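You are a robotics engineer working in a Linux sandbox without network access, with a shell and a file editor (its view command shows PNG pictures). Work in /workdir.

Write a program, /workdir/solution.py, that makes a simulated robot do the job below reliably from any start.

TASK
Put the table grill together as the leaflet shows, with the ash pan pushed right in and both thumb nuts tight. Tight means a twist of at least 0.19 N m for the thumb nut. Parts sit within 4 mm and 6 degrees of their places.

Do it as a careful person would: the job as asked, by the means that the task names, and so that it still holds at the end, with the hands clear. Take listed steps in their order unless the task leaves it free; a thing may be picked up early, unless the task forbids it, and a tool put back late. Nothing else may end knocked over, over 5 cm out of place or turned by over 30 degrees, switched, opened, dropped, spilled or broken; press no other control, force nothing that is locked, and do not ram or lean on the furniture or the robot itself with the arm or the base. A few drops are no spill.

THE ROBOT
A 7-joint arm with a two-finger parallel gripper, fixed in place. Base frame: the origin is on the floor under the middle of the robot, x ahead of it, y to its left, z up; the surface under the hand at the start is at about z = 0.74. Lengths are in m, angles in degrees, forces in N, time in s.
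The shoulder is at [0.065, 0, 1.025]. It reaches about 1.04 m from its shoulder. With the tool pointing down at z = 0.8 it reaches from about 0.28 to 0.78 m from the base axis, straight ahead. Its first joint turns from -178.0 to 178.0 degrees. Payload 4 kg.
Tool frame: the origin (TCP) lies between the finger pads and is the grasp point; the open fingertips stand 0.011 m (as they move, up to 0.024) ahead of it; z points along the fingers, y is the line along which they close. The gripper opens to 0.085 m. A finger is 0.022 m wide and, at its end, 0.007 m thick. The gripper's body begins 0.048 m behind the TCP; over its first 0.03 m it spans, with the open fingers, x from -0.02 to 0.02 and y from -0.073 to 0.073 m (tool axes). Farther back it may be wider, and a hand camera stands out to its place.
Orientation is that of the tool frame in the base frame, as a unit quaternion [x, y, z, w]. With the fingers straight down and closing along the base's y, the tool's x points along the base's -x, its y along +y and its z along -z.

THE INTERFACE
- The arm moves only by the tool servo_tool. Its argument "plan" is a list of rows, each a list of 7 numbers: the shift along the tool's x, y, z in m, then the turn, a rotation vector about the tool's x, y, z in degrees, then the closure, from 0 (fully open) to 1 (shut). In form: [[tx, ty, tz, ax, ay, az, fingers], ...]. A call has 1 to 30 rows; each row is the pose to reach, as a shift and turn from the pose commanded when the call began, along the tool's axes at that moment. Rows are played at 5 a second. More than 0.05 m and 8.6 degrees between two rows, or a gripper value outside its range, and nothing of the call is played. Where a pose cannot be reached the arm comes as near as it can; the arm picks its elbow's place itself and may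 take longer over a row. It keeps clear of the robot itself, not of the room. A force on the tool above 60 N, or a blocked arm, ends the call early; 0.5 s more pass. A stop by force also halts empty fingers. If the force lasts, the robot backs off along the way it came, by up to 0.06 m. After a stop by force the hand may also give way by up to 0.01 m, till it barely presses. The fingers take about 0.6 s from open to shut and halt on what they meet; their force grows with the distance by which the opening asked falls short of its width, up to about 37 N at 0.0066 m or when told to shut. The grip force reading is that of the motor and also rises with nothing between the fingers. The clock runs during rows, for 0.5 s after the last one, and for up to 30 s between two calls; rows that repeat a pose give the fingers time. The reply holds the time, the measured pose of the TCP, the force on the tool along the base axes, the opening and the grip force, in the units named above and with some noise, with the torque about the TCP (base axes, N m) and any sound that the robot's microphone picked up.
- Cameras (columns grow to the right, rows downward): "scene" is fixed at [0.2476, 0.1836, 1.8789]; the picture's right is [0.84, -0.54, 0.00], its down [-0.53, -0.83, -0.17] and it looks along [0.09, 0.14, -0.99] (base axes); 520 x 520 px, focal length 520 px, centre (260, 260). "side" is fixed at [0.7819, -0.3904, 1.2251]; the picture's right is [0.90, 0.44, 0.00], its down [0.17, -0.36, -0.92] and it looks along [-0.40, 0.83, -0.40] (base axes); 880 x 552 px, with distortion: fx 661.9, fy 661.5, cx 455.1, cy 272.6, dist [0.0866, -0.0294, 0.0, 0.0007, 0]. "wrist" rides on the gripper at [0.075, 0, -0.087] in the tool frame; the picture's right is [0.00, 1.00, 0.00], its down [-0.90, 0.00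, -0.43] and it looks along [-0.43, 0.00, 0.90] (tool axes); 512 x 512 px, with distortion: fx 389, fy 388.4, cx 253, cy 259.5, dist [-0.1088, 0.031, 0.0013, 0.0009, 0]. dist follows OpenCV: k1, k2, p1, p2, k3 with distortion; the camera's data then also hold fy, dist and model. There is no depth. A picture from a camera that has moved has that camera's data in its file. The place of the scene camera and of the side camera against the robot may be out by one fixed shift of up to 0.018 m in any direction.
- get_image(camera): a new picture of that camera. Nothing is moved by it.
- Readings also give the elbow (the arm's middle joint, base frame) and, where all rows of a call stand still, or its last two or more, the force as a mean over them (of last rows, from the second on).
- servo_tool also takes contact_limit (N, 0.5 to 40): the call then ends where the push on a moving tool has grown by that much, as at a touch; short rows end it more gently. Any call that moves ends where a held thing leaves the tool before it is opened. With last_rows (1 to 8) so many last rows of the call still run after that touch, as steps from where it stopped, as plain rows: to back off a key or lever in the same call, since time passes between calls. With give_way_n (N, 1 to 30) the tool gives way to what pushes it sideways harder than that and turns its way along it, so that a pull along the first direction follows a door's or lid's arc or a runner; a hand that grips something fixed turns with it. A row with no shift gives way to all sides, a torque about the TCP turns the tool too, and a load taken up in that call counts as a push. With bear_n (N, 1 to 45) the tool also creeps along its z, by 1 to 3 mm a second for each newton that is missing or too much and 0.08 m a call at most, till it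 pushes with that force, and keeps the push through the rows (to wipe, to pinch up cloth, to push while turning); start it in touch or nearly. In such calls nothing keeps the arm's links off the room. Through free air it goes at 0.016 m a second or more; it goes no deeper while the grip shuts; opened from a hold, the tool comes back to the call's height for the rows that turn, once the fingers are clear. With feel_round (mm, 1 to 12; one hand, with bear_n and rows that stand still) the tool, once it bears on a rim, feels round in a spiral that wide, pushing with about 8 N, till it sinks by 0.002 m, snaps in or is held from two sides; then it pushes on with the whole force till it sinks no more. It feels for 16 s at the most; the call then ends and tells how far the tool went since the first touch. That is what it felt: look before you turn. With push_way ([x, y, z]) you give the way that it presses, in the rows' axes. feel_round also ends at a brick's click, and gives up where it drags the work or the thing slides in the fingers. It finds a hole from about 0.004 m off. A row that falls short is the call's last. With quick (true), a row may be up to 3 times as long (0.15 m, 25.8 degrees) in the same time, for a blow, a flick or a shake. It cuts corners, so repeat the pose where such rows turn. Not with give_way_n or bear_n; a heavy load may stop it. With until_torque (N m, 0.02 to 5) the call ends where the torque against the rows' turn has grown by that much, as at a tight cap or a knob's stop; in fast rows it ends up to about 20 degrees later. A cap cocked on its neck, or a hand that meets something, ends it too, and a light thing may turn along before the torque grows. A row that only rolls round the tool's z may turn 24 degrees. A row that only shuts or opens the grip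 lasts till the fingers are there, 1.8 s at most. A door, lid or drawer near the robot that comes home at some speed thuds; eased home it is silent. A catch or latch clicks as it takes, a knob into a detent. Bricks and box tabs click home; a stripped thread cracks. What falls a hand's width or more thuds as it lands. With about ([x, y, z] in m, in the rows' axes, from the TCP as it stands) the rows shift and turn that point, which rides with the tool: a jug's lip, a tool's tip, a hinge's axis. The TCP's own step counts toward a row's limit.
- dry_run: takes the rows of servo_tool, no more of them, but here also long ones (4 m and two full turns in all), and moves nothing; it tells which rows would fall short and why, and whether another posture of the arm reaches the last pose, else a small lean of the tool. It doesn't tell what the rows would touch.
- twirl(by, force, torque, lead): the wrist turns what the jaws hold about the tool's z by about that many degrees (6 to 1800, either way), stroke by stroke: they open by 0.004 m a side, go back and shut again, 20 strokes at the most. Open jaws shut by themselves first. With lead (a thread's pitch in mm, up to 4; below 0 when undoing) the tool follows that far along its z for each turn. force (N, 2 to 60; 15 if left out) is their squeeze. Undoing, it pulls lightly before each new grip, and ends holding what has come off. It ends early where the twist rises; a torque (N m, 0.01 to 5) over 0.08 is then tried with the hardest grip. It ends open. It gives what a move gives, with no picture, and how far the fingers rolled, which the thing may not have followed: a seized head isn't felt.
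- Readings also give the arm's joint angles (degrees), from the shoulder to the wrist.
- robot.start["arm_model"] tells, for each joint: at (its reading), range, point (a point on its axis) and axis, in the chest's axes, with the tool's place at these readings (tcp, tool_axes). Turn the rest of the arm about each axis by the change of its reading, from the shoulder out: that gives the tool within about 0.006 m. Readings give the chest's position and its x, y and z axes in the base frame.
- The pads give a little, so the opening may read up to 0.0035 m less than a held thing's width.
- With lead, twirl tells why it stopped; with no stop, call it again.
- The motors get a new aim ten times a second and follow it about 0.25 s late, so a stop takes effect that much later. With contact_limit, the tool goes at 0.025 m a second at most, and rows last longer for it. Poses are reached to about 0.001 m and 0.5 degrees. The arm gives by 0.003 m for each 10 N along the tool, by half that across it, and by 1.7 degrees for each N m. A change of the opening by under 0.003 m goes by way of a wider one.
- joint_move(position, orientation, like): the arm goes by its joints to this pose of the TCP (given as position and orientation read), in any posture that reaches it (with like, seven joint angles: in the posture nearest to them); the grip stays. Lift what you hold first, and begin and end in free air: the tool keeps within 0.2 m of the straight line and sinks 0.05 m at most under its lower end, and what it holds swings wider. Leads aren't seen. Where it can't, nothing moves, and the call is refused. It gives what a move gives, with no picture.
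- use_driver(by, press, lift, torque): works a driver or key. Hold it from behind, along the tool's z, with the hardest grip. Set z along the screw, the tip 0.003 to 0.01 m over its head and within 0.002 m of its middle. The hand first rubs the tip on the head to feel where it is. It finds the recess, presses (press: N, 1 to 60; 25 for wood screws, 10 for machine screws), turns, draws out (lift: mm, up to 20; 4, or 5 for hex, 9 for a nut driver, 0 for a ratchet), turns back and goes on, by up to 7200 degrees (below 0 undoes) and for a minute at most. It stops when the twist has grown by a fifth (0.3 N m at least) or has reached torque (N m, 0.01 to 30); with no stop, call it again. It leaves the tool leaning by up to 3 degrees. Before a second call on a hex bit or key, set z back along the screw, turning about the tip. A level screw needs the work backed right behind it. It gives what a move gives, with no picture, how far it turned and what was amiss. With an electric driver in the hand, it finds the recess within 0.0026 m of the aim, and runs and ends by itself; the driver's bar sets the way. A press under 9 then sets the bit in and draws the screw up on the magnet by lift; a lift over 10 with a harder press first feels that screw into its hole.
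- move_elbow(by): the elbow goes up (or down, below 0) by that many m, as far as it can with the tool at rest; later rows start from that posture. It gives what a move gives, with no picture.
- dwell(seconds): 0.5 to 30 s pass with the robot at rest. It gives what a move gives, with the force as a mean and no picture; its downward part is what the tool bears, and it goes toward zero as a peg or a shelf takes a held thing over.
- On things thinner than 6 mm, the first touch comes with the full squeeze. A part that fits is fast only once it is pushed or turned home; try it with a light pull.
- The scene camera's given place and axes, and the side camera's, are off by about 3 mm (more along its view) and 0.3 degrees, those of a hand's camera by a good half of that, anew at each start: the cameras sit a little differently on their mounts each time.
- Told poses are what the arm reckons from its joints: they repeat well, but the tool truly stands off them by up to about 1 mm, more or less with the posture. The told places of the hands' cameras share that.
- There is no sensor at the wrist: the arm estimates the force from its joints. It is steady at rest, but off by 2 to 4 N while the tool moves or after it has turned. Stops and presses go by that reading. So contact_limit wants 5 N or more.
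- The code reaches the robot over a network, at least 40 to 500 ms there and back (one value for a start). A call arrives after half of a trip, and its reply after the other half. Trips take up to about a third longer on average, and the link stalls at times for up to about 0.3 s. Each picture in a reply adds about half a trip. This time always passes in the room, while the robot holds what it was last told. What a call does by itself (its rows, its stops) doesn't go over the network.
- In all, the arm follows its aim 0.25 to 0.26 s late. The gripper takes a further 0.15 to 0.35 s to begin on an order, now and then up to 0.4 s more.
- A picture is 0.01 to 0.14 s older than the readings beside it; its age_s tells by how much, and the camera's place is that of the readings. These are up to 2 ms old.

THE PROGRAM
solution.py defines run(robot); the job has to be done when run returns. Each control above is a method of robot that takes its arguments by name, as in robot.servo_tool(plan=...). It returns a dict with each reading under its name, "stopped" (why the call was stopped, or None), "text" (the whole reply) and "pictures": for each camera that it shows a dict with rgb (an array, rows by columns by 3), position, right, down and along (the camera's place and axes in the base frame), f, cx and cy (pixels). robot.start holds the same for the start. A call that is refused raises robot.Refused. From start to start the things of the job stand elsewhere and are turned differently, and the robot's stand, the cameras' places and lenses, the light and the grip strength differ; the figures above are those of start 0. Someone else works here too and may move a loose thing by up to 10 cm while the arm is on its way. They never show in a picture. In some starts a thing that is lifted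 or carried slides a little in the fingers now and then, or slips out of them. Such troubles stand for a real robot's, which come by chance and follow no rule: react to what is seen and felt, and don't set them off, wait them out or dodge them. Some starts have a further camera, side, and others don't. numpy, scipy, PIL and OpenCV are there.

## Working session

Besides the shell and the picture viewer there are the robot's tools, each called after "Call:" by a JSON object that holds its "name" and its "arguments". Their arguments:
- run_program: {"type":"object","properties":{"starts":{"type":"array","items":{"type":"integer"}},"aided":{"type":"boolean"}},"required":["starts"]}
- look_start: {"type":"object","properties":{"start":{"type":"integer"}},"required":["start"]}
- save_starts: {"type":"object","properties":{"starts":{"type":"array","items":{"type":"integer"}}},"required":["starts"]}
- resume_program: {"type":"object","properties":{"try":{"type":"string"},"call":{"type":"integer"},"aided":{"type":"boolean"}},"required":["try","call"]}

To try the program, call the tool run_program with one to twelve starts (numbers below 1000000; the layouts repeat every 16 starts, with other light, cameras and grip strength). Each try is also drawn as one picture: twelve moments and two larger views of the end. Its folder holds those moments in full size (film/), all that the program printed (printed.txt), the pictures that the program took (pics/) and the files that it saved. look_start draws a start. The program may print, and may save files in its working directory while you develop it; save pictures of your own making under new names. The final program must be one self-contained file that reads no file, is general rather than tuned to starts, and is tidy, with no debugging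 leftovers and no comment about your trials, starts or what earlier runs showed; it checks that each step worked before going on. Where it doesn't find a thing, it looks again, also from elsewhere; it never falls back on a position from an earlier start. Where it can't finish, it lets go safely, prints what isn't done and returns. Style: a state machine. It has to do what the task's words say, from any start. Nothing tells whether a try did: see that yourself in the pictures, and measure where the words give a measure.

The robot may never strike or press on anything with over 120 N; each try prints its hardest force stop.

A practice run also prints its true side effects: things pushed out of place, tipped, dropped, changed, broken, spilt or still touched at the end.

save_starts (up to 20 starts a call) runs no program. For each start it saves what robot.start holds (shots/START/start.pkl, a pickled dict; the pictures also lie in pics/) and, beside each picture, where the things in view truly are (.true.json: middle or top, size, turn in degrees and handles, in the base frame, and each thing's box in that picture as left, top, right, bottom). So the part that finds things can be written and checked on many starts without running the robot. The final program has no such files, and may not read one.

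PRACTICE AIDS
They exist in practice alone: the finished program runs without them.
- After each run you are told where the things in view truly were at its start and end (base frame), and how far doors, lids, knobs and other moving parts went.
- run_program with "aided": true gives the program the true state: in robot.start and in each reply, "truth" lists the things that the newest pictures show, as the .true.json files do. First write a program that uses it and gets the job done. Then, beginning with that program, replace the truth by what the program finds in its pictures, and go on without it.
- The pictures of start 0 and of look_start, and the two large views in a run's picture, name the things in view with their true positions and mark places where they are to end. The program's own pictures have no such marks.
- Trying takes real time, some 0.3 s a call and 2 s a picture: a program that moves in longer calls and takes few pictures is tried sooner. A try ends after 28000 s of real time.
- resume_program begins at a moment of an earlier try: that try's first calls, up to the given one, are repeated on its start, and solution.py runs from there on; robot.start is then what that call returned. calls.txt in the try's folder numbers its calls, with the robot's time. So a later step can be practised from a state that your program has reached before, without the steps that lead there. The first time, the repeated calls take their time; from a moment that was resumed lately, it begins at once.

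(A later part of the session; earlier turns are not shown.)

```bash
cd /workdir/dev; wc -l src/*.py; cat src/a_geometry.py src/b_shapes.py src/d_arm.py
```

```text
   89 src/a_geometry.py
  148 src/b_shapes.py
  207 src/c_vision.py
  138 src/c_vision2.py
  175 src/d_arm.py
  192 src/e_parts.py
  235 src/f_plan.py
  508 src/g_job.py
 1692 total
"""Puts the table grill together in the leaflet's order.

Every part is found by matching its shape to pictures of the hand camera, is
measured again in the fingers, set in place under a force guard and looked at
afterwards. Lengths are in metres, except in the part drawings (millimetres).
"""
import functools
import itertools

import cv2
import numpy as np
from scipy.spatial.transform import Rotation

MM = 0.001
TABLE = 0.74
inv = np.linalg.inv
norm = np.linalg.norm


class Trouble(Exception):
    """A step did not go as planned."""


# ---------------------------------------------------------------- poses (4 x 4)

def frame(rotation=np.eye(3), position=(0, 0, 0)):
    pose = np.eye(4)
    pose[:3, :3], pose[:3, 3] = rotation, position
    return pose


def shift(x=0.0, y=0.0, z=0.0):
    return frame(position=(x, y, z))


def turn(axis, degrees):
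    return frame(Rotation.from_euler(axis, degrees, degrees=True).as_matrix())


def twist(step):
    """The pose for a shift and a rotation vector (radians)."""
    return frame(Rotation.from_rotvec(step[3:]).as_matrix(), step[:3])


def untwist(pose):
    return np.r_[pose[:3, 3], Rotation.from_matrix(pose[:3, :3]).as_rotvec()]


def on_table(x, y, yaw):
    return shift(x, y, TABLE) @ turn("z", yaw)


def pointing_down(yaw=0.0):
    """The tool straight down, its x (the camera's side) turned by yaw."""
    return turn("z", yaw) @ turn("x", 180)


def raised(pose, height):
    return shift(z=height) @ pose


def moved(pose, points):
    return np.asarray(points) @ pose[:3, :3].T + pose[:3, 3]


def yaw_of(pose):
    return np.degrees(np.arctan2(pose[1, 0], pose[0, 0]))


def wrap(degrees):
    return (degrees + 180) % 360 - 180


def unit(vectors):
    return vectors / np.maximum(norm(vectors, axis=-1, keepdims=True), 1e-12)


def heading(degrees):
    return np.array([np.cos(np.radians(degrees)), np.sin(np.radians(degrees)), 0.0])


def apart(first, second):
    """The distance and the angle (degrees) between two poses."""
    step = untwist(inv(first) @ second)
    return norm(step[:3]), np.degrees(norm(step[3:]))


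def between(first, second, share):
    return first @ twist(share * untwist(inv(first) @ second))
# ----------------------------------------------------------------------- shapes

SLABS = unit(np.array([[1, 0, 0], [0, 1, 0], [0, 0, 1], [1, 1, 0], [1, -1, 0],
                       [1, 0, 1], [1, 0, -1], [0, 1, 1], [0, 1, -1]], float))


def block(paint, x, y, z, rounding=(0, 0, 0)):
    """A solid from its spans in mm; a single number spans to both sides of zero."""
    spans = np.array([sorted(span) if np.ndim(span) else (-span, span) for span in (x, y, z)]) * MM
    return paint, spans.mean(1), np.diff(spans)[:, 0] / 2, np.array(rounding) * MM


def post(paint, x, y, r, z):
    return block(paint, (x - r, x + r), (y - r, y + r), z, (r, r, 0))


def both(draw):
    """A drawing and its mirror image."""
    return [solid for sign in (1, -1) for solid in draw(lambda *span: tuple(sign * np.array(span)))]


def straight_edges(middle, half, rounding, spacing):
    for k, (i, j) in enumerate(((1, 2), (0, 2), (0, 1))):
        length = half[k] - rounding[k]
        if length < 1.2 * MM:
            continue
        count = max(1, round(2 * length / spacing))
        places = ((np.arange(count) + 0.5) / count * 2 - 1) * length
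        axes, bevel = np.eye(3), min(rounding[i], rounding[j])
        for a, b, place in itertools.product((axes[i], -axes[i]), (axes[j], -axes[j]), places):
            yield middle + (a + b) * (half - bevel) + axes[k] * place, axes[k], a, b, [bevel] * 3


def curved_edges(middle, half, rounding, spacing):
    if np.count_nonzero(rounding) != 2 or rounding.max() < 2.2 * MM:
        return
    axis = np.eye(3)[rounding.argmin()]
    count = 4 * max(3, round(2 * rounding.max() / spacing))
    for angle, end in itertools.product((np.arange(count) + 0.5) * 2 * np.pi / count, (axis, -axis)):
        out = np.cos(angle) * np.roll(axis, 1) + np.sin(angle) * np.roll(axis, 2)
        point = middle + end * half + np.sign(out) * (half - rounding) + out * rounding
        yield point, np.cross(axis, out), out, end, [0] * 3


class Shape:
    """A rigid thing: rounded blocks, with points sampled along their edges."""

    def __init__(self, solids, holes=(), spacing=4.0):
        self.paints = [solid[0] for solid in solids]
        self.middles, self.halves, rounding = (np.array([s[k] for s in solids]) for k in (1, 2, 3))
        self.depths = ((self.halves - rounding) @ np.abs(SLABS).T
                       + norm(rounding[:, None] * SLABS, axis=2))
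        self.skin = 0.1 * rounding.max(1, keepdims=True) + 0.1 * MM
        edges = np.array([e for s in solids for e in straight_edges(*s[1:], spacing * MM)])
        edges = np.array([*edges[self.creased(edges)],
                          *(e for s in solids for e in curved_edges(*s[1:], spacing * MM)),
                          *(e for s in holes for e in curved_edges(*s[1:], spacing * MM) if e[3][2] > 0)])
        self.cores, self.tangents, self.first, self.second, self.bevels = edges.transpose(1, 0, 2)
        self.points = self.cores + self.bevels * unit(self.first + self.second)
        signs = np.array(list(itertools.product((-1, 1), repeat=3)))
        self.corners = self.middles[:, None] + self.halves[:, None] * signs

    def creased(self, edges):
        """Which edge points are edges of the whole, not flush joints."""
        cores, _, first, second, bevels = edges.transpose(1, 0, 2)
        filled = 0
        for a, b in itertools.product((-0.1 * MM, 0.1 * MM), repeat=2):
            probes = cores + (bevels + a) * first + (bevels + b) * second
            filled = filled + (np.abs(probes[:, None] - self.middles) < self.halves).all(2).any(1)
        return filled % 2 == 1

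    def outline(self, eye):
        """The edge points as seen from the eye, and which of them make a line."""
        across = unit(np.cross(self.tangents, eye - self.cores))
        across *= np.sign((across * (self.first + self.second)).sum(1, keepdims=True))
        rim = ((across * self.first).sum(1) > 0) & ((across * self.second).sum(1) >= 0)
        points = np.where(rim[:, None], self.cores + self.bevels * across, self.points)
        return points, rim | (self.bevels[:, 0] < 1.6 * MM)

    def hides(self, points, eye):
        """Which points lie behind the shape, seen from the eye."""
        pace = (eye - points) @ SLABS.T
        pace = np.where(np.abs(pace) < 1e-9, 1e-9, pace)[:, None]
        centre = (self.middles @ SLABS.T - (points @ SLABS.T)[:, None]) / pace
        spread = (self.depths - self.skin) / np.abs(pace)
        return (np.maximum((centre - spread).max(2), 0.002) < (centre + spread).min(2)).any(1)

    def distance(self, points):
        """About how far points are from the shape; below zero inside it."""
        offsets = (points @ SLABS.T)[:, None] - self.middles @ SLABS.T
        return (np.abs(offsets) - self.depths).max(2).min(1)


FIRE_BOX = Shape([
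    block("black", 100, 60, (18, 22)), block("black", 100, (55, 60), (18, 105)),
    block("black", 100, (-60, -55), (48, 105)), block("black", 75, (66, 69), (72, 95)),
    block("black", 75, (60, 69), (72, 75)),
    *both(lambda x: [
        block("black", x(95, 100), 60, (18, 105)), block("black", x(66, 100), 60, (18, 48)),
        block("black", x(66, 95), 55, (18, 50)), block("black", x(76, 79), (48, 55), (50, 78)),
        block("black", x(76, 79), (-55, -48), (50, 78)), block("black", x(100, 109), (28, 60), (71, 75)),
        block("black", x(100, 168), 18, (100, 105)), post("steel", *x(132), 0, 3, (105, 122)),
        post("steel", *x(110), 0, 2.5, (105, 113)),
        post("black", *x(82), 44, 9, (0, 18)), post("black", *x(82), -44, 9, (0, 18))])], spacing=6)
PAN = Shape([
    block("steel", 63, (-43, 68.5), (0, 4), (2, 2, 2)), block("steel", 59, (67, 70), (2.5, 20), (1, 1, 1)),
    *both(lambda x: [block("steel", x(61.5, 64.3), (-38, 65), (2.5, 20), (1, 1, 1))]),
    block("steel", 74, (-45.3, -42), (0, 28), (1, 1, 1)),
    block("wood", 14, (-70, -45.3), (3, 23), (2.5, 2.5, 2.5))])
BRICK = Shape([block("wood", 7, 53, (2.3, 43.7)), block("wood", 4.7, 53, (0, 46))])
GRATE = Shape([
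    *both(lambda s: [block("black", 74, s(44.5, 53), (0, 8)), block("black", s(65.5, 74), 53, (0, 8))]),
    *(block("black", (x - 4.3, x + 4.3), 53, (0, 8)) for x in 17.4 * np.arange(-3, 4)),
    block("black", 4, 20, (8, 26))], spacing=6)
HANDLE = Shape([
    block("steel", (-43, 22), 14, (0, 4)), block("steel", (21.5, 43), 35, (0, 4)),
    block("wood", (21.5, 43), 35, (4, 24), (3, 3, 3))],
    holes=[post(None, -35, 0, 3.4, (0, 4)), post(None, -13, 0, 3.4, (0, 4))], spacing=3)
NUT = Shape([post("brass", 0, 0, 13, (6, 16)), post("brass", 0, 0, 6, (0, 6))],
            holes=[post(None, 0, 0, 3, (0, 16))], spacing=2)
SHIELD = Shape([
    block("steel", 105, (14.7, 17.5), (0, 95)),
    *both(lambda x: [block("steel", x(102.3, 105), 17.5, (0, 95))])])
GRID = Shape([
    *both(lambda y: [block("steel", 90.5, y(48, 53), (0, 5), (0, 2.5, 2.5)),
                     block("steel", 20, y(34.2, 38.2), (4.5, 27.3), (1.5, 1.5, 1.5))]),
    *(block("steel", (x - 1.7, x + 1.7), 49, (1, 4.4), (1.7, 0, 1.7))
      for x in 12.7 * np.arange(-7, 8))], spacing=6)


def fingertip(width):
    """How far the fingertips stand ahead of the TCP at an opening."""
    return np.sqrt(0.0575 ** 2 - (0.037 - (0.0853 - width) / 2) ** 2) - 0.033


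@functools.lru_cache(maxsize=None)
def hand_shape(opening, with_body=True):
    """The gripper at an opening in whole millimetres, in the tool's frame."""
    inner, tip = opening / 2, fingertip(opening * MM) / MM
    fingers = both(lambda y: [
        block("black", 11, y(inner, inner + 7.5), (tip - 38, tip)),
        block("black", 11, y(inner + 7, inner + 12), (tip - 38, tip - 10)),
        block("black", 14, y(inner + 7, inner + 19), (tip - 56, tip - 24)),
        block("black", 20, y(max(inner - 6, 0), inner + 31), (tip - 66, tip - 40))])
    body = [block("black", 20, 66, (-95, -56)), block("black", 46, 46, (-330, -75), (46, 46, 0)),
            block("black", (-70, -35), 25, (-135, -90)), block("black", (35, 95), 24, (-130, -78)),
            block("black", (35, 88), 48, (-178, -140))]
    return Shape(fingers + body * with_body, spacing=9)
# ---------------------------------------------------------------------- the arm

SHOULDER = np.array([0.065, 0.0, 1.025])
UPPER_ARM, FOREARM, HAND = 0.4208, 0.3143, 0.3095
FULL_OPENING = 0.0853
LONGEST_REACH = 0.722
STROKE = 160


def wrist_of(pose):
    """The wrist's centre, counted from the shoulder."""
    return pose[..., :3, 3] - HAND * pose[..., :3, 2] - SHOULDER


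def bearing(point):
    return np.degrees(np.arctan2(point[1] - SHOULDER[1], point[0] - SHOULDER[0]))


def radius(point):
    return norm(point[:2] - SHOULDER[:2])


def posture(pose):
    """Reach, wrist bend and wrist roll (degrees) of tool poses, elbow upright."""
    wrist = wrist_of(pose)
    reach = norm(wrist, axis=-1)
    line = unit(wrist)
    rise = unit(np.array([0, 0, 1.0]) - line * line[..., 2:])
    foot = (UPPER_ARM ** 2 - FOREARM ** 2 + reach ** 2) / (2 * reach)
    height = np.sqrt(np.maximum(UPPER_ARM ** 2 - foot ** 2, 0))
    forearm = unit(wrist - line * foot[..., None] - rise * height[..., None])
    bend = np.arccos(np.clip((forearm * pose[..., :3, 2]).sum(-1), -1, 1))
    roll = np.arctan2((forearm * pose[..., :3, 1]).sum(-1),
                      (forearm * pose[..., :3, 0]).sum(-1))
    return reach, np.degrees(bend), np.degrees(roll)


def strain(pose):
    """0 for poses that the arm takes with ease, 1 at the end of its range."""
    reach, bend, roll = posture(pose)
    return np.maximum.reduce([(reach - 0.66) / (LONGEST_REACH - 0.66), (0.36 - reach) / 0.08,
                              (bend - 100) / 12, (30 - bend) / 18,
                              (np.abs(roll) - 140) / 28, np.zeros_like(reach)])


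def yaw_and_lean(pose):
    """Splits the tool's orientation into a turn about the vertical and a lean."""
    axis = np.cross([0, 0, -1.0], pose[:3, 2])
    lean = unit(axis) * np.arctan2(norm(axis), -pose[2, 2])
    return yaw_of(frame(Rotation.from_rotvec(-lean).as_matrix()) @ pose), lean


def within_reach(pose):
    """The pose, drawn towards the shoulder if the arm is too short for it."""
    wrist = wrist_of(pose)
    room = np.sqrt(max(LONGEST_REACH ** 2 - wrist[2] ** 2, 0))
    excess = max(norm(wrist[:2]) - room, 0)
    return shift(*(-excess * unit(wrist[:2]))) @ pose


def straight(start, goal):
    return [between(start, goal, share) for share in np.linspace(0, 1, 9)]


def swing(start, goal, roll, widest):
    """A way round the shoulder that does not wind the wrist past its stop."""
    ends = []
    for pose in (start, goal):
        yaw, lean = yaw_and_lean(pose)
        place = pose[:3, 3]
        wrist = bearing(wrist_of(pose) + SHOULDER)
        ends.append(np.r_[bearing(place), radius(place), place[2], wrist + wrap(yaw - wrist), lean])
    ends[0][3] += 360 * round((roll - ends[0][3] + ends[0][0]) / 360)
    way = []
    for share in np.linspace(0, 1, 25):
        angle, out, height, yaw, *lean = ends[0] + share * (ends[1] - ends[0])
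        out -= max(out - widest, 0) * min(1, 4 * share, 4 * (1 - share))
        place = np.r_[SHOULDER[:2] + out * heading(angle)[:2], height]
        pose = frame(Rotation.from_rotvec(lean).as_matrix(), place) @ pointing_down(yaw)
        way.append(within_reach(pose))
    return way


def paced(way, step, angle):
    """Rows along a way, at most step and angle apart, eased at both ends."""
    gaps = np.array([apart(a, b) for a, b in zip(way, way[1:])])
    marks = np.r_[0, np.cumsum(np.maximum(gaps[:, 0] / step, gaps[:, 1] / angle) + 1e-9)]
    for count in range(1, 300):
        pace = np.minimum(1, 0.4 * np.minimum(np.arange(count) + 1, count - np.arange(count)))
        if pace.sum() >= marks[-1]:
            break
    places = np.interp(np.cumsum(pace) / pace.sum() * marks[-1], marks, np.arange(len(way)))
    return [between(way[k], way[k + 1], place - k)
            for place, k in zip(places, np.minimum(places.astype(int), len(way) - 2))]


def closure_for(width):
    return float(np.clip(1 - width / FULL_OPENING, 0, 1))


class Arm:
    """Moves the tool in base coordinates and keeps the latest readings."""

    def __init__(self, robot):
        self.robot = robot
        self.closure = 0.0
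        self.note(robot.start)

    def note(self, reply):
        self.pose = frame(Rotation.from_quat(reply["orientation"]).as_matrix(), reply["position"])
        self.width = reply["width"]
        self.force, self.time = np.array(reply["wrist_force"]), reply["time_s"]
        self.swivel, self.roll = reply["joint angles"][2], reply["joint angles"][6]
        self.stopped = reply["stopped"]
        return reply

    def row(self, pose):
        step = untwist(inv(self.pose) @ pose)
        return [float(value) for value in (*step[:3], *np.degrees(step[3:]), self.closure)]

    def play(self, poses, **options):
        """Runs through the poses; tells whether it got to the end."""
        for first in range(0, len(poses), 30):
            plan = [self.row(pose) for pose in poses[first:first + 30]]
            self.note(self.robot.servo_tool(plan=plan, **options))
            if self.stopped:
                return False
        return True

    def follow(self, legs, step=0.04, angle=7.5):
        rows = [pose for way in legs for pose in paced(way, step, angle)]
        if not self.play(rows + rows[-1:]):
            raise Trouble(f"the arm was stopped: {self.stopped}")

    def go(self, goal, step=0.03, angle=6.0):
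        self.follow([straight(self.pose, goal)], step, angle)

    def settle(self, goal, tolerance=0.5 * MM):
        """Takes out what is left between the tool and a pose in free air."""
        for _ in range(3):
            distance, angle = apart(self.pose, goal)
            if distance < tolerance and angle < 0.35:
                return
            self.go(goal, 0.015, 3.0)
        if apart(self.pose, goal)[0] > 4 * MM:
            raise Trouble("the arm does not reach its pose")

    def feel(self, goal, limit=6.0, step=2.5 * MM):
        """Moves slowly until a touch; tells whether the way was free."""
        distance, angle = apart(self.pose, goal)
        count = int(np.ceil(max(distance / step, angle / 2, 1)))
        rows = [between(self.pose, goal, k / count) for k in range(1, count + 1)]
        return self.play(rows, contact_limit=limit)

    def open_to(self, width):
        self.closure = closure_for(width)
        self.play([self.pose])

    def stroke(self, place, loose, snug, lead):
        """One stroke of a screwing motion at a place: open, roll back, and, if snug is given, grip and turn."""
        offset = [float(value) for value in moved(inv(self.pose), place)]
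        back = np.linspace(0, self.roll - STROKE / 2, 8)
        rows = [(0, 0, loose), *((0, angle, loose) for angle in back[1:]), (0, back[-1], loose)]
        if snug:
            rows += [(0, back[-1], snug), (lead, back[-1], snug)]
            rows += [(lead, back[-1] + angle, snug) for angle in np.linspace(0, STROKE, 8)[1:]]
        plan = [[*offset[:2], offset[2] + sunk, 0, 0, float(angle), closure_for(width)] for sunk, angle, width in rows]
        plan.insert(0, [0, 0, 0, 0, 0, 0, closure_for(loose)])
        self.closure = plan[-1][-1]
        self.note(self.robot.servo_tool(plan=plan, until_torque=0.15))

    def raise_elbow(self):
        """Keeps the elbow upright, as the planning takes it to be."""
        if abs(self.swivel) > 30:
            self.note(self.robot.move_elbow(by=0.2))
```

```bash
cd /workdir/dev; cat src/e_parts.py src/f_plan.py
```

```text
# -------------------------------------------------------------------- the parts

class Grip:
    """A way to hold a part: the tool's pose in the part's frame, and how good it is."""

    def __init__(self, tip, yaw, lean, width, play, cost):
        self.width, self.opening = width * MM, min(width + play, 85) * MM
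        self.tip = fingertip(self.width)
        lift = 0.008 * abs(np.sin(np.radians(lean)))
        self.pose = (shift(*np.array(tip) * MM) @ shift(z=lift) @ pointing_down(yaw)
                     @ turn("y", lean) @ shift(z=-self.tip))
        self.lean, self.cost = lean, cost

    def rolled(self, degrees):
        """The tool's pose, rolled about the fingertips; the part follows as they shut."""
        return self.pose @ shift(z=self.tip) @ turn("x", degrees) @ shift(z=-self.tip)


def grips(tips, yaws, width, play=16, cost=0.0, leans=(0, 12, -12, 24, -24, 36, -36), best=0):
    """Grips with the fingertips at places in mm, the camera's side turned by the yaws."""
    return [Grip(tip, yaw, lean, width, play, cost + abs(lean - best) / 16)
            for tip in tips for yaw in yaws for lean in leans]


def seat(x, y, z, yaw=0):
    return shift(x * MM, y * MM, z * MM) @ turn("z", yaw)


class Kind:
    """A kind of part: its shape, its seats in the fire box, and its grips.

    `turns` is the turn after which it looks the same, `entry` the way (in the
    box's frame) from its seat to where it is lined up, `short` how far above its
    seat the fingers must let go.
    """

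    def __init__(self, name, shape, turns, seats=(), entry=(0, 0, 0), short=1, fitting=(), fetching=(), rolls=(0,),
                 nudges=((0, 0, 0), (0, 0, 0), (1, 0, 0), (-1, 0, 0), (0, 1, 0), (0, -1, 0))):
        self.name, self.shape, self.turns, self.seats = name, shape, turns, seats
        self.entry, self.short = np.array(entry) * MM, short * MM
        self.fitting, self.grips, self.rolls = list(fitting), [*fitting, *fetching], rolls
        self.nudges = nudges


BOX = Kind("fire box", FIRE_BOX, 360, fetching=[
    *grips([(0, -57.5, 74)], (0, 180), 5, play=24, leans=(0,)),
    *grips([(0, 62, 74)], (0, 180), 14, play=22, leans=(0,), cost=0.3)])
ASH_PAN = Kind(
    "ash pan", PAN, 360, [seat(0, -18, 22)], entry=(0, -124, 3),
    nudges=[(0, 0, 0), (0, 0, 0), (0, 0, 2.5), (0, 0, -2.5), (2, 0, 0), (-2, 0, 0)],
    fitting=[*grips([(0, -58.5, 3.5)], [-90], 28, leans=(-12, -18, -24), best=-24),
             *grips([(0, -58.5, 3.5)], [90], 28, leans=(14, 24, 34), best=24, cost=0.6)],
    fetching=[*grips([(0, -61, 4)], (90, -90), 28, leans=(0,), cost=1),
              *grips([(0, 68.5, 4)], (0, 180), 3, play=22, cost=2.5, leans=(0, 20, -20)),
              *grips([(63, 0, 4), (-63, 0, 4)], (90, -90), 3, play=22, cost=2.5, leans=(0, 20, -20))])
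FIRE_BRICK = Kind(
    "fire brick", BRICK, 180, [seat(87, 0, 50), seat(-87, 0, 50)], entry=(0, 0, 65), short=23,
    fitting=grips([(0, 0, 34)], (90, -90), 14, leans=(0,)),
    fetching=grips([(0, y, 26) for y in (0, 20, -20)], (90, -90), 14, play=22, cost=1),
    rolls=(0, 8, -8, 16, -16))
COAL_GRATE = Kind(
    "coal grate", GRATE, 180, [seat(0, 0, 50)], entry=(0, 0, 66),
    fitting=grips([(0, 0, 10)], (90, -90), 8, leans=(0, 12, -12)),
    fetching=[*grips([(0, 0, 10)], (90, -90), 8, leans=(24, -24, 36, -36)),
              *grips([(0, 0, 10)], (0, 180), 40, cost=1)])
GRILL_HANDLE = Kind(
    "handle", HANDLE, 360, [seat(145, 0, 105), seat(-145, 0, 105, 180)], entry=(0, 0, 27), short=2,
    fitting=[*grips([(32, 0, 5.5)], [180], 70, leans=(0, 12, -12)),
             *grips([(32.2, 0, 6.5)], (90, -90), 21.5, cost=1.2, leans=(0, 12, -12))],
    fetching=[*grips([(32, 0, 5.5)], (0, 180), 70, cost=1), *grips([(32.2, 0, 6.5)], (90, -90), 21.5, cost=1)])
THUMB_NUT = Kind(
    "thumb nut", NUT, 30, [seat(132, 0, 109), seat(-132, 0, 109)], entry=(0, 0, 28),
    fitting=grips([(0, 0, 7)], [0], 26, leans=(0,)),
    fetching=grips([(0, 0, 3)], [0], 26, leans=(12, -12, 24, -24, 36, -36, 48)))
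WIND_SHIELD = Kind(
    "wind shield", SHIELD, 360, [seat(0, 46.9, 75)], entry=(0, 0, 42),
    fitting=[*grips([(25, 16.1, 65)], [0], 3, play=24, leans=(0, 12, -12)),
             *grips([(-25, 16.1, 65)], [180], 3, play=24, leans=(0, 12, -12))],
    fetching=grips([(x, 16.1, 65) for x in (0, 30, -30)], (0, 180), 3, play=30, cost=1),
    rolls=(0, 8, -8, 16, -16, 22, -22))
COOKING_GRID = Kind(
    "cooking grid", GRID, 180, [seat(0, 0, 96)], entry=(0, 0, 22),
    fitting=[*grips([(0, -36.2, 8)], (0, 180), 4, leans=(0, 12, -12)),
             *grips([(0, -36.2, 8)], (90, -90), 40, cost=0.8, leans=(0, 12, -12))],
    fetching=grips([(0, -36.2, 8)], (90, -90), 40, cost=1))
LETTING_GO = 7 * MM
STEPS = [ASH_PAN, FIRE_BRICK, COAL_GRATE, GRILL_HANDLE, THUMB_NUT, WIND_SHIELD, COOKING_GRID]

LEAFLET = Kind("leaflet", Shape([block("paper", 210, (0, 300), (-3, 0))], spacing=12), 360)
LEAFLET_LEAN = turn("x", 62)


def leaflet_stencil():
    """The lower rows of the leaflet: ruled lines, dark drawings and blank paper."""
    def row(height, spans, weight):
        points = [(u * MM, height * MM, 0) for span in spans for u in np.arange(*span, 8)]
        return grouped(moved(LEAFLET_LEAN, points), np.tile(weight, (len(points), 1)), 40)

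    level, upright = (-0.3, 0, 0, 0), (0.3, 0, 0, 0)
    return [*row(8, [(-200, 200)], level), *row(97, [(-200, 200)], level),
            *row(48, [(-130, -68), (60, 145)], (0, 0, 0.5, 0)),
            *row(48, [(-200, -150), (-45, 10), (190, 205)], (0, 0, -0.5, -0.2)),
            *row(48, [(65, 140)], upright), *row(48, [(23, 24), (178, 179), (-58, -57)], (0, 0, 0, 0.3))]


class Thing:
    """One thing on the table; `seated` once it is in its place in the box."""

    def __init__(self, kind, pose):
        self.kind, self.shape, self.pose = kind, kind.shape, pose
        self.seated = False

    def twins(self, pose=None):
        """Its pose, and those in which it looks the same."""
        pose = self.pose if pose is None else pose
        return [pose @ turn("z", yaw) for yaw in range(0, 360, self.kind.turns)]

    def footprint(self, pose=None, below=0.099):
        """Points round the outline, seen from above, of what lies below a height."""
        corners = moved(self.pose if pose is None else pose, self.shape.corners.reshape(-1, 3))
        return outline_of(corners[corners[:, 2] < corners[:, 2].min() + below, :2])

    def height(self):
        return moved(self.pose, self.shape.corners)[..., 2].max() - TABLE


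def outline_of(points):
    hull = cv2.convexHull(points.astype(np.float32))[:, 0]
    return np.vstack([np.linspace(a, b, int(norm(b - a) / 0.02) + 1, endpoint=False)
                      for a, b in zip(hull, np.roll(hull, -1, 0))])


def depth_inside(outline, points):
    """How far points lie inside a convex outline; below zero outside it."""
    sides = unit(np.roll(outline, -1, 0) - outline)
    inward = sides[:, ::-1] * [-1, 1]
    return (points @ inward.T - (inward * outline).sum(1)).min(-1)


def placed(things):
    return [(thing.shape, thing.pose) for thing in things]


def gap(first, first_pose, second, second_pose, far=0.03):
    """About how far apart two shapes are, up to `far`; below zero if they overlap."""
    nearest = far
    for shape, other, relative in ((first, second, inv(first_pose) @ second_pose),
                                   (second, first, inv(second_pose) @ first_pose)):
        points = moved(relative, other.points)
        corners = shape.corners.reshape(-1, 3)
        points = points[((points > corners.min(0) - far) & (points < corners.max(0) + far)).all(1)]
        if len(points):
            nearest = min(nearest, shape.distance(points).min())
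    return nearest


LEAST_MERIT = 0.68
LEAST_QUALITY = 0.3


def find(kind, chart, others, count=1, tipped=(0, 0), near=None):
    """Fits of a kind of part to a chart, clear of other things, as (merit, match), best first.

    `near` is a pose that it is thought to have, and how far from it to look.
    """
    taken = [other.footprint(below=1 if other.kind is LEAFLET else 0.099) for other in others]
    allowed = np.all([chart.off_floor, *(depth_inside(outline, chart.cells) < 0 for outline in taken)], axis=0)
    if near:
        allowed = allowed & (norm(chart.cells - near[0][:2, 3], axis=2) < near[1])
    turns = 360 if any(tipped) else kind.turns
    candidates = chart.search(stencil_of(kind.shape, tipped), count + 5, turns, allowed)
    if near and not any(tipped):
        candidates.append((0.4, on_table(*near[0][:2, 3], yaw_of(near[0]))))
    found = []
    for score, level in candidates:
        guess = level @ resting(kind.shape, tipped)
        outline = Thing(kind, guess).footprint()
        if score < 0.25 or any(depth_inside(other, outline).max() > 0.006 for other in taken):
            continue
        shown = [view.sees(guess, kind.shape.points, placed(others)).mean() for view in chart.views]
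        order = np.argsort([-share / norm(view.camera[:3, 3] - guess[:3, 3]) ** 2
                            for share, view in zip(shown, chart.views)])
        match = Match(kind.shape, guess, [chart.views[k] for k in order[:3]], spread(4, 4, 0, 0, 0, 3),
                      level, placed(others))
        found.append(((match.quality + 0.5 * score) * min(1, 0.5 + max(shown)), match))
    kept = []
    for merit, match in sorted(found, key=lambda entry: -entry[0]):
        outline = Thing(kind, match.pose).footprint()
        if all(depth_inside(Thing(kind, other.pose).footprint(), np.vstack([outline, outline.mean(0)])).max() < 0.003
               for _, other in kept):
            kept.append((merit, match))
    return kept
# --------------------------------------------------------------------- planning

APPROACH = 0.085


def backed_off(tool, distance=APPROACH):
    return tool @ shift(z=-distance)


def effort(*poses):
    """A price for the hardest of some tool poses; infinite out of reach."""
    worst = np.max([strain(pose) for pose in poses], axis=0)
    return np.where(worst < 0.95, 1.5 * worst ** 2, np.inf)


def hand_gap(tool, opening, shape, pose):
    return gap(hand_shape(round(opening / MM)), tool, shape, pose)


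@functools.lru_cache(maxsize=None)
def seatings(kind, index):
    """The grips that fit into the box at a seat, each with the part's pose in the box."""
    earlier = [(FIRE_BOX, np.eye(4))] + [
        (other.shape, place) for other in STEPS[:STEPS.index(kind)] for place in other.seats]
    return [(grip, place) for grip in kind.fitting for place in Thing(kind, kind.seats[index]).twins()
            if all(hand_gap(raised(place, kind.short) @ grip.pose, grip.width + LETTING_GO, *other) > MM
                   for other in earlier)]


def rectangle_gap(points, half, front, back):
    """How far points (complex numbers) are outside a rectangle of the box's frame."""
    x, y = np.abs(points.real) - half, np.maximum(front - points.imag, points.imag - back)
    return np.hypot(np.maximum(x, 0), np.maximum(y, 0)) + np.minimum(np.maximum(x, y), 0)


def level_poses(places):
    """Poses on the table for an array of x, y and yaw."""
    poses = np.tile(np.eye(4), (*places.shape[:-1], 1, 1))
    cos, sin = np.cos(np.radians(places[..., 2])), np.sin(np.radians(places[..., 2]))
    poses[..., 0, 0], poses[..., 0, 1], poses[..., 1, 0], poses[..., 1, 1] = cos, -sin, sin, cos
    poses[..., :2, 3], poses[..., 2, 3] = places[..., :2], TABLE
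    return poses


def hindrance(ways, thing):
    """For ways of the box: whether a thing is in the way of it or of the pan, and how cramped it ends."""
    outline = thing.footprint(below=0.01 if thing.kind is LEAFLET else 1)
    outline = np.vstack([outline, thing.pose[:2, 3]]) @ [1, 1j]
    local = (outline - (ways[..., :2] @ [1, 1j])[..., None]) * np.exp(-1j * np.radians(ways[..., 2:]))
    body = rectangle_gap(local, 0.105, -0.06, 0.068).min(-1)
    blocked = body.min(-1) < np.minimum(0.014, body[..., 0] - 0.001)
    end = local[..., -1, :]
    if thing.kind is not ASH_PAN and thing.height() > 0.019:
        length = 0.37 if thing.height() > 0.035 else 0.25
        blocked |= np.minimum(rectangle_gap(end, 0.075, -0.2, 0), rectangle_gap(end, 0.04, -length, 0)).min(-1) < 0.012
    room = np.minimum(rectangle_gap(end, 0.105, -0.06, 0.068), rectangle_gap(end, 0.19, -0.03, 0.03))
    if thing.kind is LEAFLET:
        swept = rectangle_gap(local, 0.168, -0.018, 0.018).min((-1, -2))
        return blocked | (swept < 0.004) & (np.ptp(ways, axis=-2).max(-1) > 0), np.clip(1 - room.min(-1) / 0.06, 0, 1) * 3
    return blocked, np.clip(1 - room[..., -1] / 0.085, 0, 1) * 2


class Scene:
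    """What is known to stand on the table, and what the hand can do among it."""

    def __init__(self):
        self.things = []
        self.box = self.table = self.box_way = None

    def others(self, thing):
        return [other for other in self.things if other is not thing]

    def loose(self, kind=None):
        return [thing for thing in self.things if thing.kind.seats and not thing.seated and kind in (None, thing.kind)]

    def clear(self, shape, pose, ignored=None, extra=0.0):
        """Whether a shape at this pose keeps its distance from the table and from things."""
        if moved(pose, shape.points)[:, 2].min() < TABLE + MM + extra:
            return False
        return all(gap(shape, pose, thing.shape, thing.pose) > extra + (
            0.012 if thing.kind is LEAFLET else MM if thing.seated else 0.004) for thing in self.others(ignored))

    def hand_clear(self, tool, opening, ignored=None, extra=0.0):
        return self.clear(hand_shape(round(opening / MM)), tool, ignored, extra)

    def can_pick(self, thing, grip, tool):
        return (all(self.hand_clear(backed_off(tool, back), grip.opening, thing) and
                    hand_gap(backed_off(tool, back), grip.opening, thing.shape, thing.pose) > MM
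                    for back in (0, 0.025, 0.055, APPROACH))
                and self.hand_clear(tool, grip.width, thing))

    def pickups(self, thing, choice, pose=None):
        """Ways to take a thing that are in reach, as (cost, grip, its pose, roll), cheapest first."""
        ways = [(grip, twin, roll) for grip in choice for twin in thing.twins(pose) for roll in thing.kind.rolls]
        tools = np.array([twin @ grip.rolled(roll) for grip, twin, roll in ways]).reshape(-1, 4, 4)
        costs = effort(tools, backed_off(tools, 0.03)) + np.abs(posture(tools)[2]) / 400
        options = [(cost + way[0].cost + abs(way[2]) / 7, *way) for cost, way in zip(costs, ways) if cost < np.inf]
        return sorted(options, key=lambda option: option[0])

    def pickup(self, thing, choice, surcharge=None):
        """The cheapest way to take a thing with the hand clear of the rest, or None."""
        options = [(cost + (surcharge[grip] if surcharge else 0), grip, twin, roll)
                   for cost, grip, twin, roll in self.pickups(thing, choice)]
        for cost, grip, twin, roll in sorted(options, key=lambda option: option[0]):
            if self.can_pick(thing, grip, twin @ grip.rolled(roll)):
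                return cost, grip, twin, roll
        return None

    def seating_cost(self, thing, place, held, opening):
        """The price of putting a part, held like this, at a pose in the box; infinite if it can't be done."""
        kind = thing.kind
        tools = [self.box.pose @ shift(*offset) @ place @ inv(held) for offset in (kind.short * UP, kind.entry)]
        if not all(self.hand_clear(tool, opening, thing, -0.5 * MM) for tool in tools):
            return np.inf
        return float(effort(*tools)) + abs(posture(tools[0])[2]) / (60 if kind is THUMB_NUT else 400)

    def usable_grips(self, thing, index):
        """The grips with which a part can be seated, with their prices."""
        prices = {}
        for grip, place in seatings(thing.kind, index):
            cost = self.seating_cost(thing, place, inv(grip.pose), grip.width + LETTING_GO)
            if cost < prices.get(grip, np.inf):
                prices[grip] = cost
        return prices

    def free_spot(self, thing, held, opening, wanted):
        """A pose on the table where the held part can be set down and taken up with a wanted grip."""
        near = thing.pose[:2, 3]
        low, high = self.table.min(0), self.table.max(0)
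        places = np.array(list(itertools.product(*(np.arange(a, b, 0.025) for a, b in zip(low, high)), range(0, 360, 20))))
        places = places[depth_inside(self.table, places[:, :2]) > 0.015]
        poses = level_poses(places)
        tools = poses @ inv(held)
        costs = effort(tools, raised(tools, 0.05)) + 4 * norm(places[:, :2] - near, axis=1)
        costs += np.min([effort(poses @ turn("z", yaw) @ grip.pose) + grip.cost
                         for grip in wanted for yaw in range(0, 360, max(thing.kind.turns, 180))], axis=0)
        outline = thing.footprint(np.eye(4))
        outlines = outline @ poses[:, :2, :2].transpose(0, 2, 1) + places[:, None, :2]
        costs[depth_inside(self.table, outlines).min(1) < 0] = np.inf
        for other in self.others(thing):
            inside = -depth_inside(other.footprint(below=1), outlines).max(1)
            around = other.footprint(below=1).mean(0) - places[:, :2]
            covered = depth_inside(outline, np.einsum("nji,nj->ni", poses[:, :2, :2], around)) > 0
            room = 0.06 if other.kind in (BOX, LEAFLET) else 0.04
            costs += np.where((inside < 0.015) | covered, np.inf, 30 * np.maximum(room - inside, 0))
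        for k in np.argsort(costs)[:600]:
            there = Thing(thing.kind, poses[k])
            if costs[k] == np.inf or (self.box_way is not None and hindrance(self.box_way, there)[0]):
                continue
            if self.hand_clear(tools[k], opening, thing) and any(
                    self.can_take_at(thing, there.pose, grip, twin) for _, grip, twin, roll in
                    self.pickups(thing, wanted, there.pose)[:6] if not roll):
                return there.pose
        return None

    def can_take_at(self, thing, pose, grip, twin):
        before, thing.pose = thing.pose, pose
        possible = self.can_pick(thing, grip, twin @ grip.pose)
        thing.pose = before
        return possible

    def box_plans(self):
        """Ways to slide the box to where all can be fitted, as (cost, way, grip, things in the way), best first."""
        start = np.r_[self.box.pose[:2, 3], yaw_of(self.box.pose)]
        shifts = np.arange(-6, 7) * 0.03
        moves = np.array(list(itertools.product(shifts, shifts, np.arange(-15, 16) * 10.0)))
        poses = level_poses(start + moves)
        feet = poses[:, :2, :2] @ [[0.09, 0.09, -0.09, -0.09], [0.05, -0.05, 0.05, -0.05]] + poses[:, :2, 3:]
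        kept = (depth_inside(self.table, feet.transpose(0, 2, 1)).min(1) > 0.005) | ~moves.any(1)
        moves, poses = moves[kept], poses[kept]
        costs = 2.0 * moves.any(1) + 10 * norm(moves[:, :2], axis=1) + np.abs(moves[:, 2]) / 90
        for kind in STEPS:
            for index in range(len(kind.seats)):
                costs += np.min([effort(poses @ place @ grip.pose, poses @ shift(*kind.entry) @ place @ grip.pose)
                                 + grip.cost for grip, place in seatings(kind, index)], axis=0)
                kept = costs < np.inf
                moves, poses, costs = moves[kept], poses[kept], costs[kept]
        share = np.linspace(0, 1, 17)
        early, late = np.minimum(2 * share, 1), np.maximum(2 * share - 1, 0)
        orders = np.array([[share, share, share], [early, early, late], [late, late, early]]).transpose(0, 2, 1)
        ways = (start + moves[:, None, None] * orders).reshape(-1, len(share), 3)
        costs = (costs[:, None] + [0, 0.2, 0.2]).ravel()
        blockers = {}
        for thing in self.others(self.box):
            blockers[thing], cramped = hindrance(ways, thing)
            costs += cramped + np.where(blockers[thing], np.inf if thing.kind is LEAFLET else 3.0, 0)
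        for k in np.argsort(costs)[:np.isfinite(costs).sum()]:
            in_the_way = [thing for thing, blocked in blockers.items() if blocked[k]]
            grip = self.box_grip(ways[k]) if np.ptp(ways[k], axis=0).any() else None
            if grip or not np.ptp(ways[k], axis=0).any():
                yield costs[k], ways[k], grip, in_the_way

    def box_plan(self):
        """Of the best few plans, the one that leaves the fewest parts out of the hand's reach."""
        rated = []
        for cost, way, grip, in_the_way in itertools.islice(self.box_plans(), 0, 60, 3):
            after, pose = Scene(), level_poses(way)[-1]
            after.things = [Thing(BOX, pose), *(thing for thing in self.things if thing.kind is LEAFLET)]
            shut_in = []
            for kind in STEPS:
                shut_in += [thing for thing in self.loose(kind) if thing not in in_the_way
                            and grip and not after.pickup(thing, kind.grips)]
                after.things += [Thing(kind, pose @ place) for place in kind.seats]
            rated.append((cost + 3 * len(shut_in), way, grip, in_the_way + shut_in))
            if not shut_in:
                break
        if not rated:
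            raise Trouble("there is no place for the fire box")
        return min(rated, key=lambda plan: plan[0])[1:]

    def box_grip(self, way):
        """The grip by which the box can be led along a way, or None."""
        options = []
        for grip in BOX.grips:
            tools = level_poses(way) @ grip.pose
            cost = effort(*tools, backed_off(tools[0], 0.04), backed_off(tools[-1], 0.04)) + grip.cost
            if cost < np.inf and np.abs(np.diff(posture(tools)[2])).max() < 90 and all(
                    self.hand_clear(tool, grip.opening, self.box) for tool in tools[::4]):
                options.append((cost, grip))
        return min(options, key=lambda option: option[0])[1] if options else None

    def route(self, start, roll, goal, opening, thing=None, held=None):
        """The lowest way from one tool pose to another that keeps hand and load clear, as legs."""
        def free(way, extra):
            return all(self.hand_clear(tool, opening, thing, extra) and
                       (held is None or self.clear(thing.shape, tool @ held, thing, extra)) for tool in way)

        lowest = max(start[2, 3], goal[2, 3])
        for height, widest in itertools.product(np.arange(lowest, max(lowest, TABLE + 0.33) + 0.01, 0.03), (0.7, 0.55)):
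            ends = [within_reach(raised(pose, height - pose[2, 3])) for pose in (start, goal)]
            way = swing(*ends, roll, widest)
            if free(way, 0.012):
                break
        legs = [straight(start, ends[0]), way, straight(ends[1], goal)]
        return [leg for leg in legs if len(leg) > 9 or apart(leg[0], leg[-1])[0] > 0.002]
```

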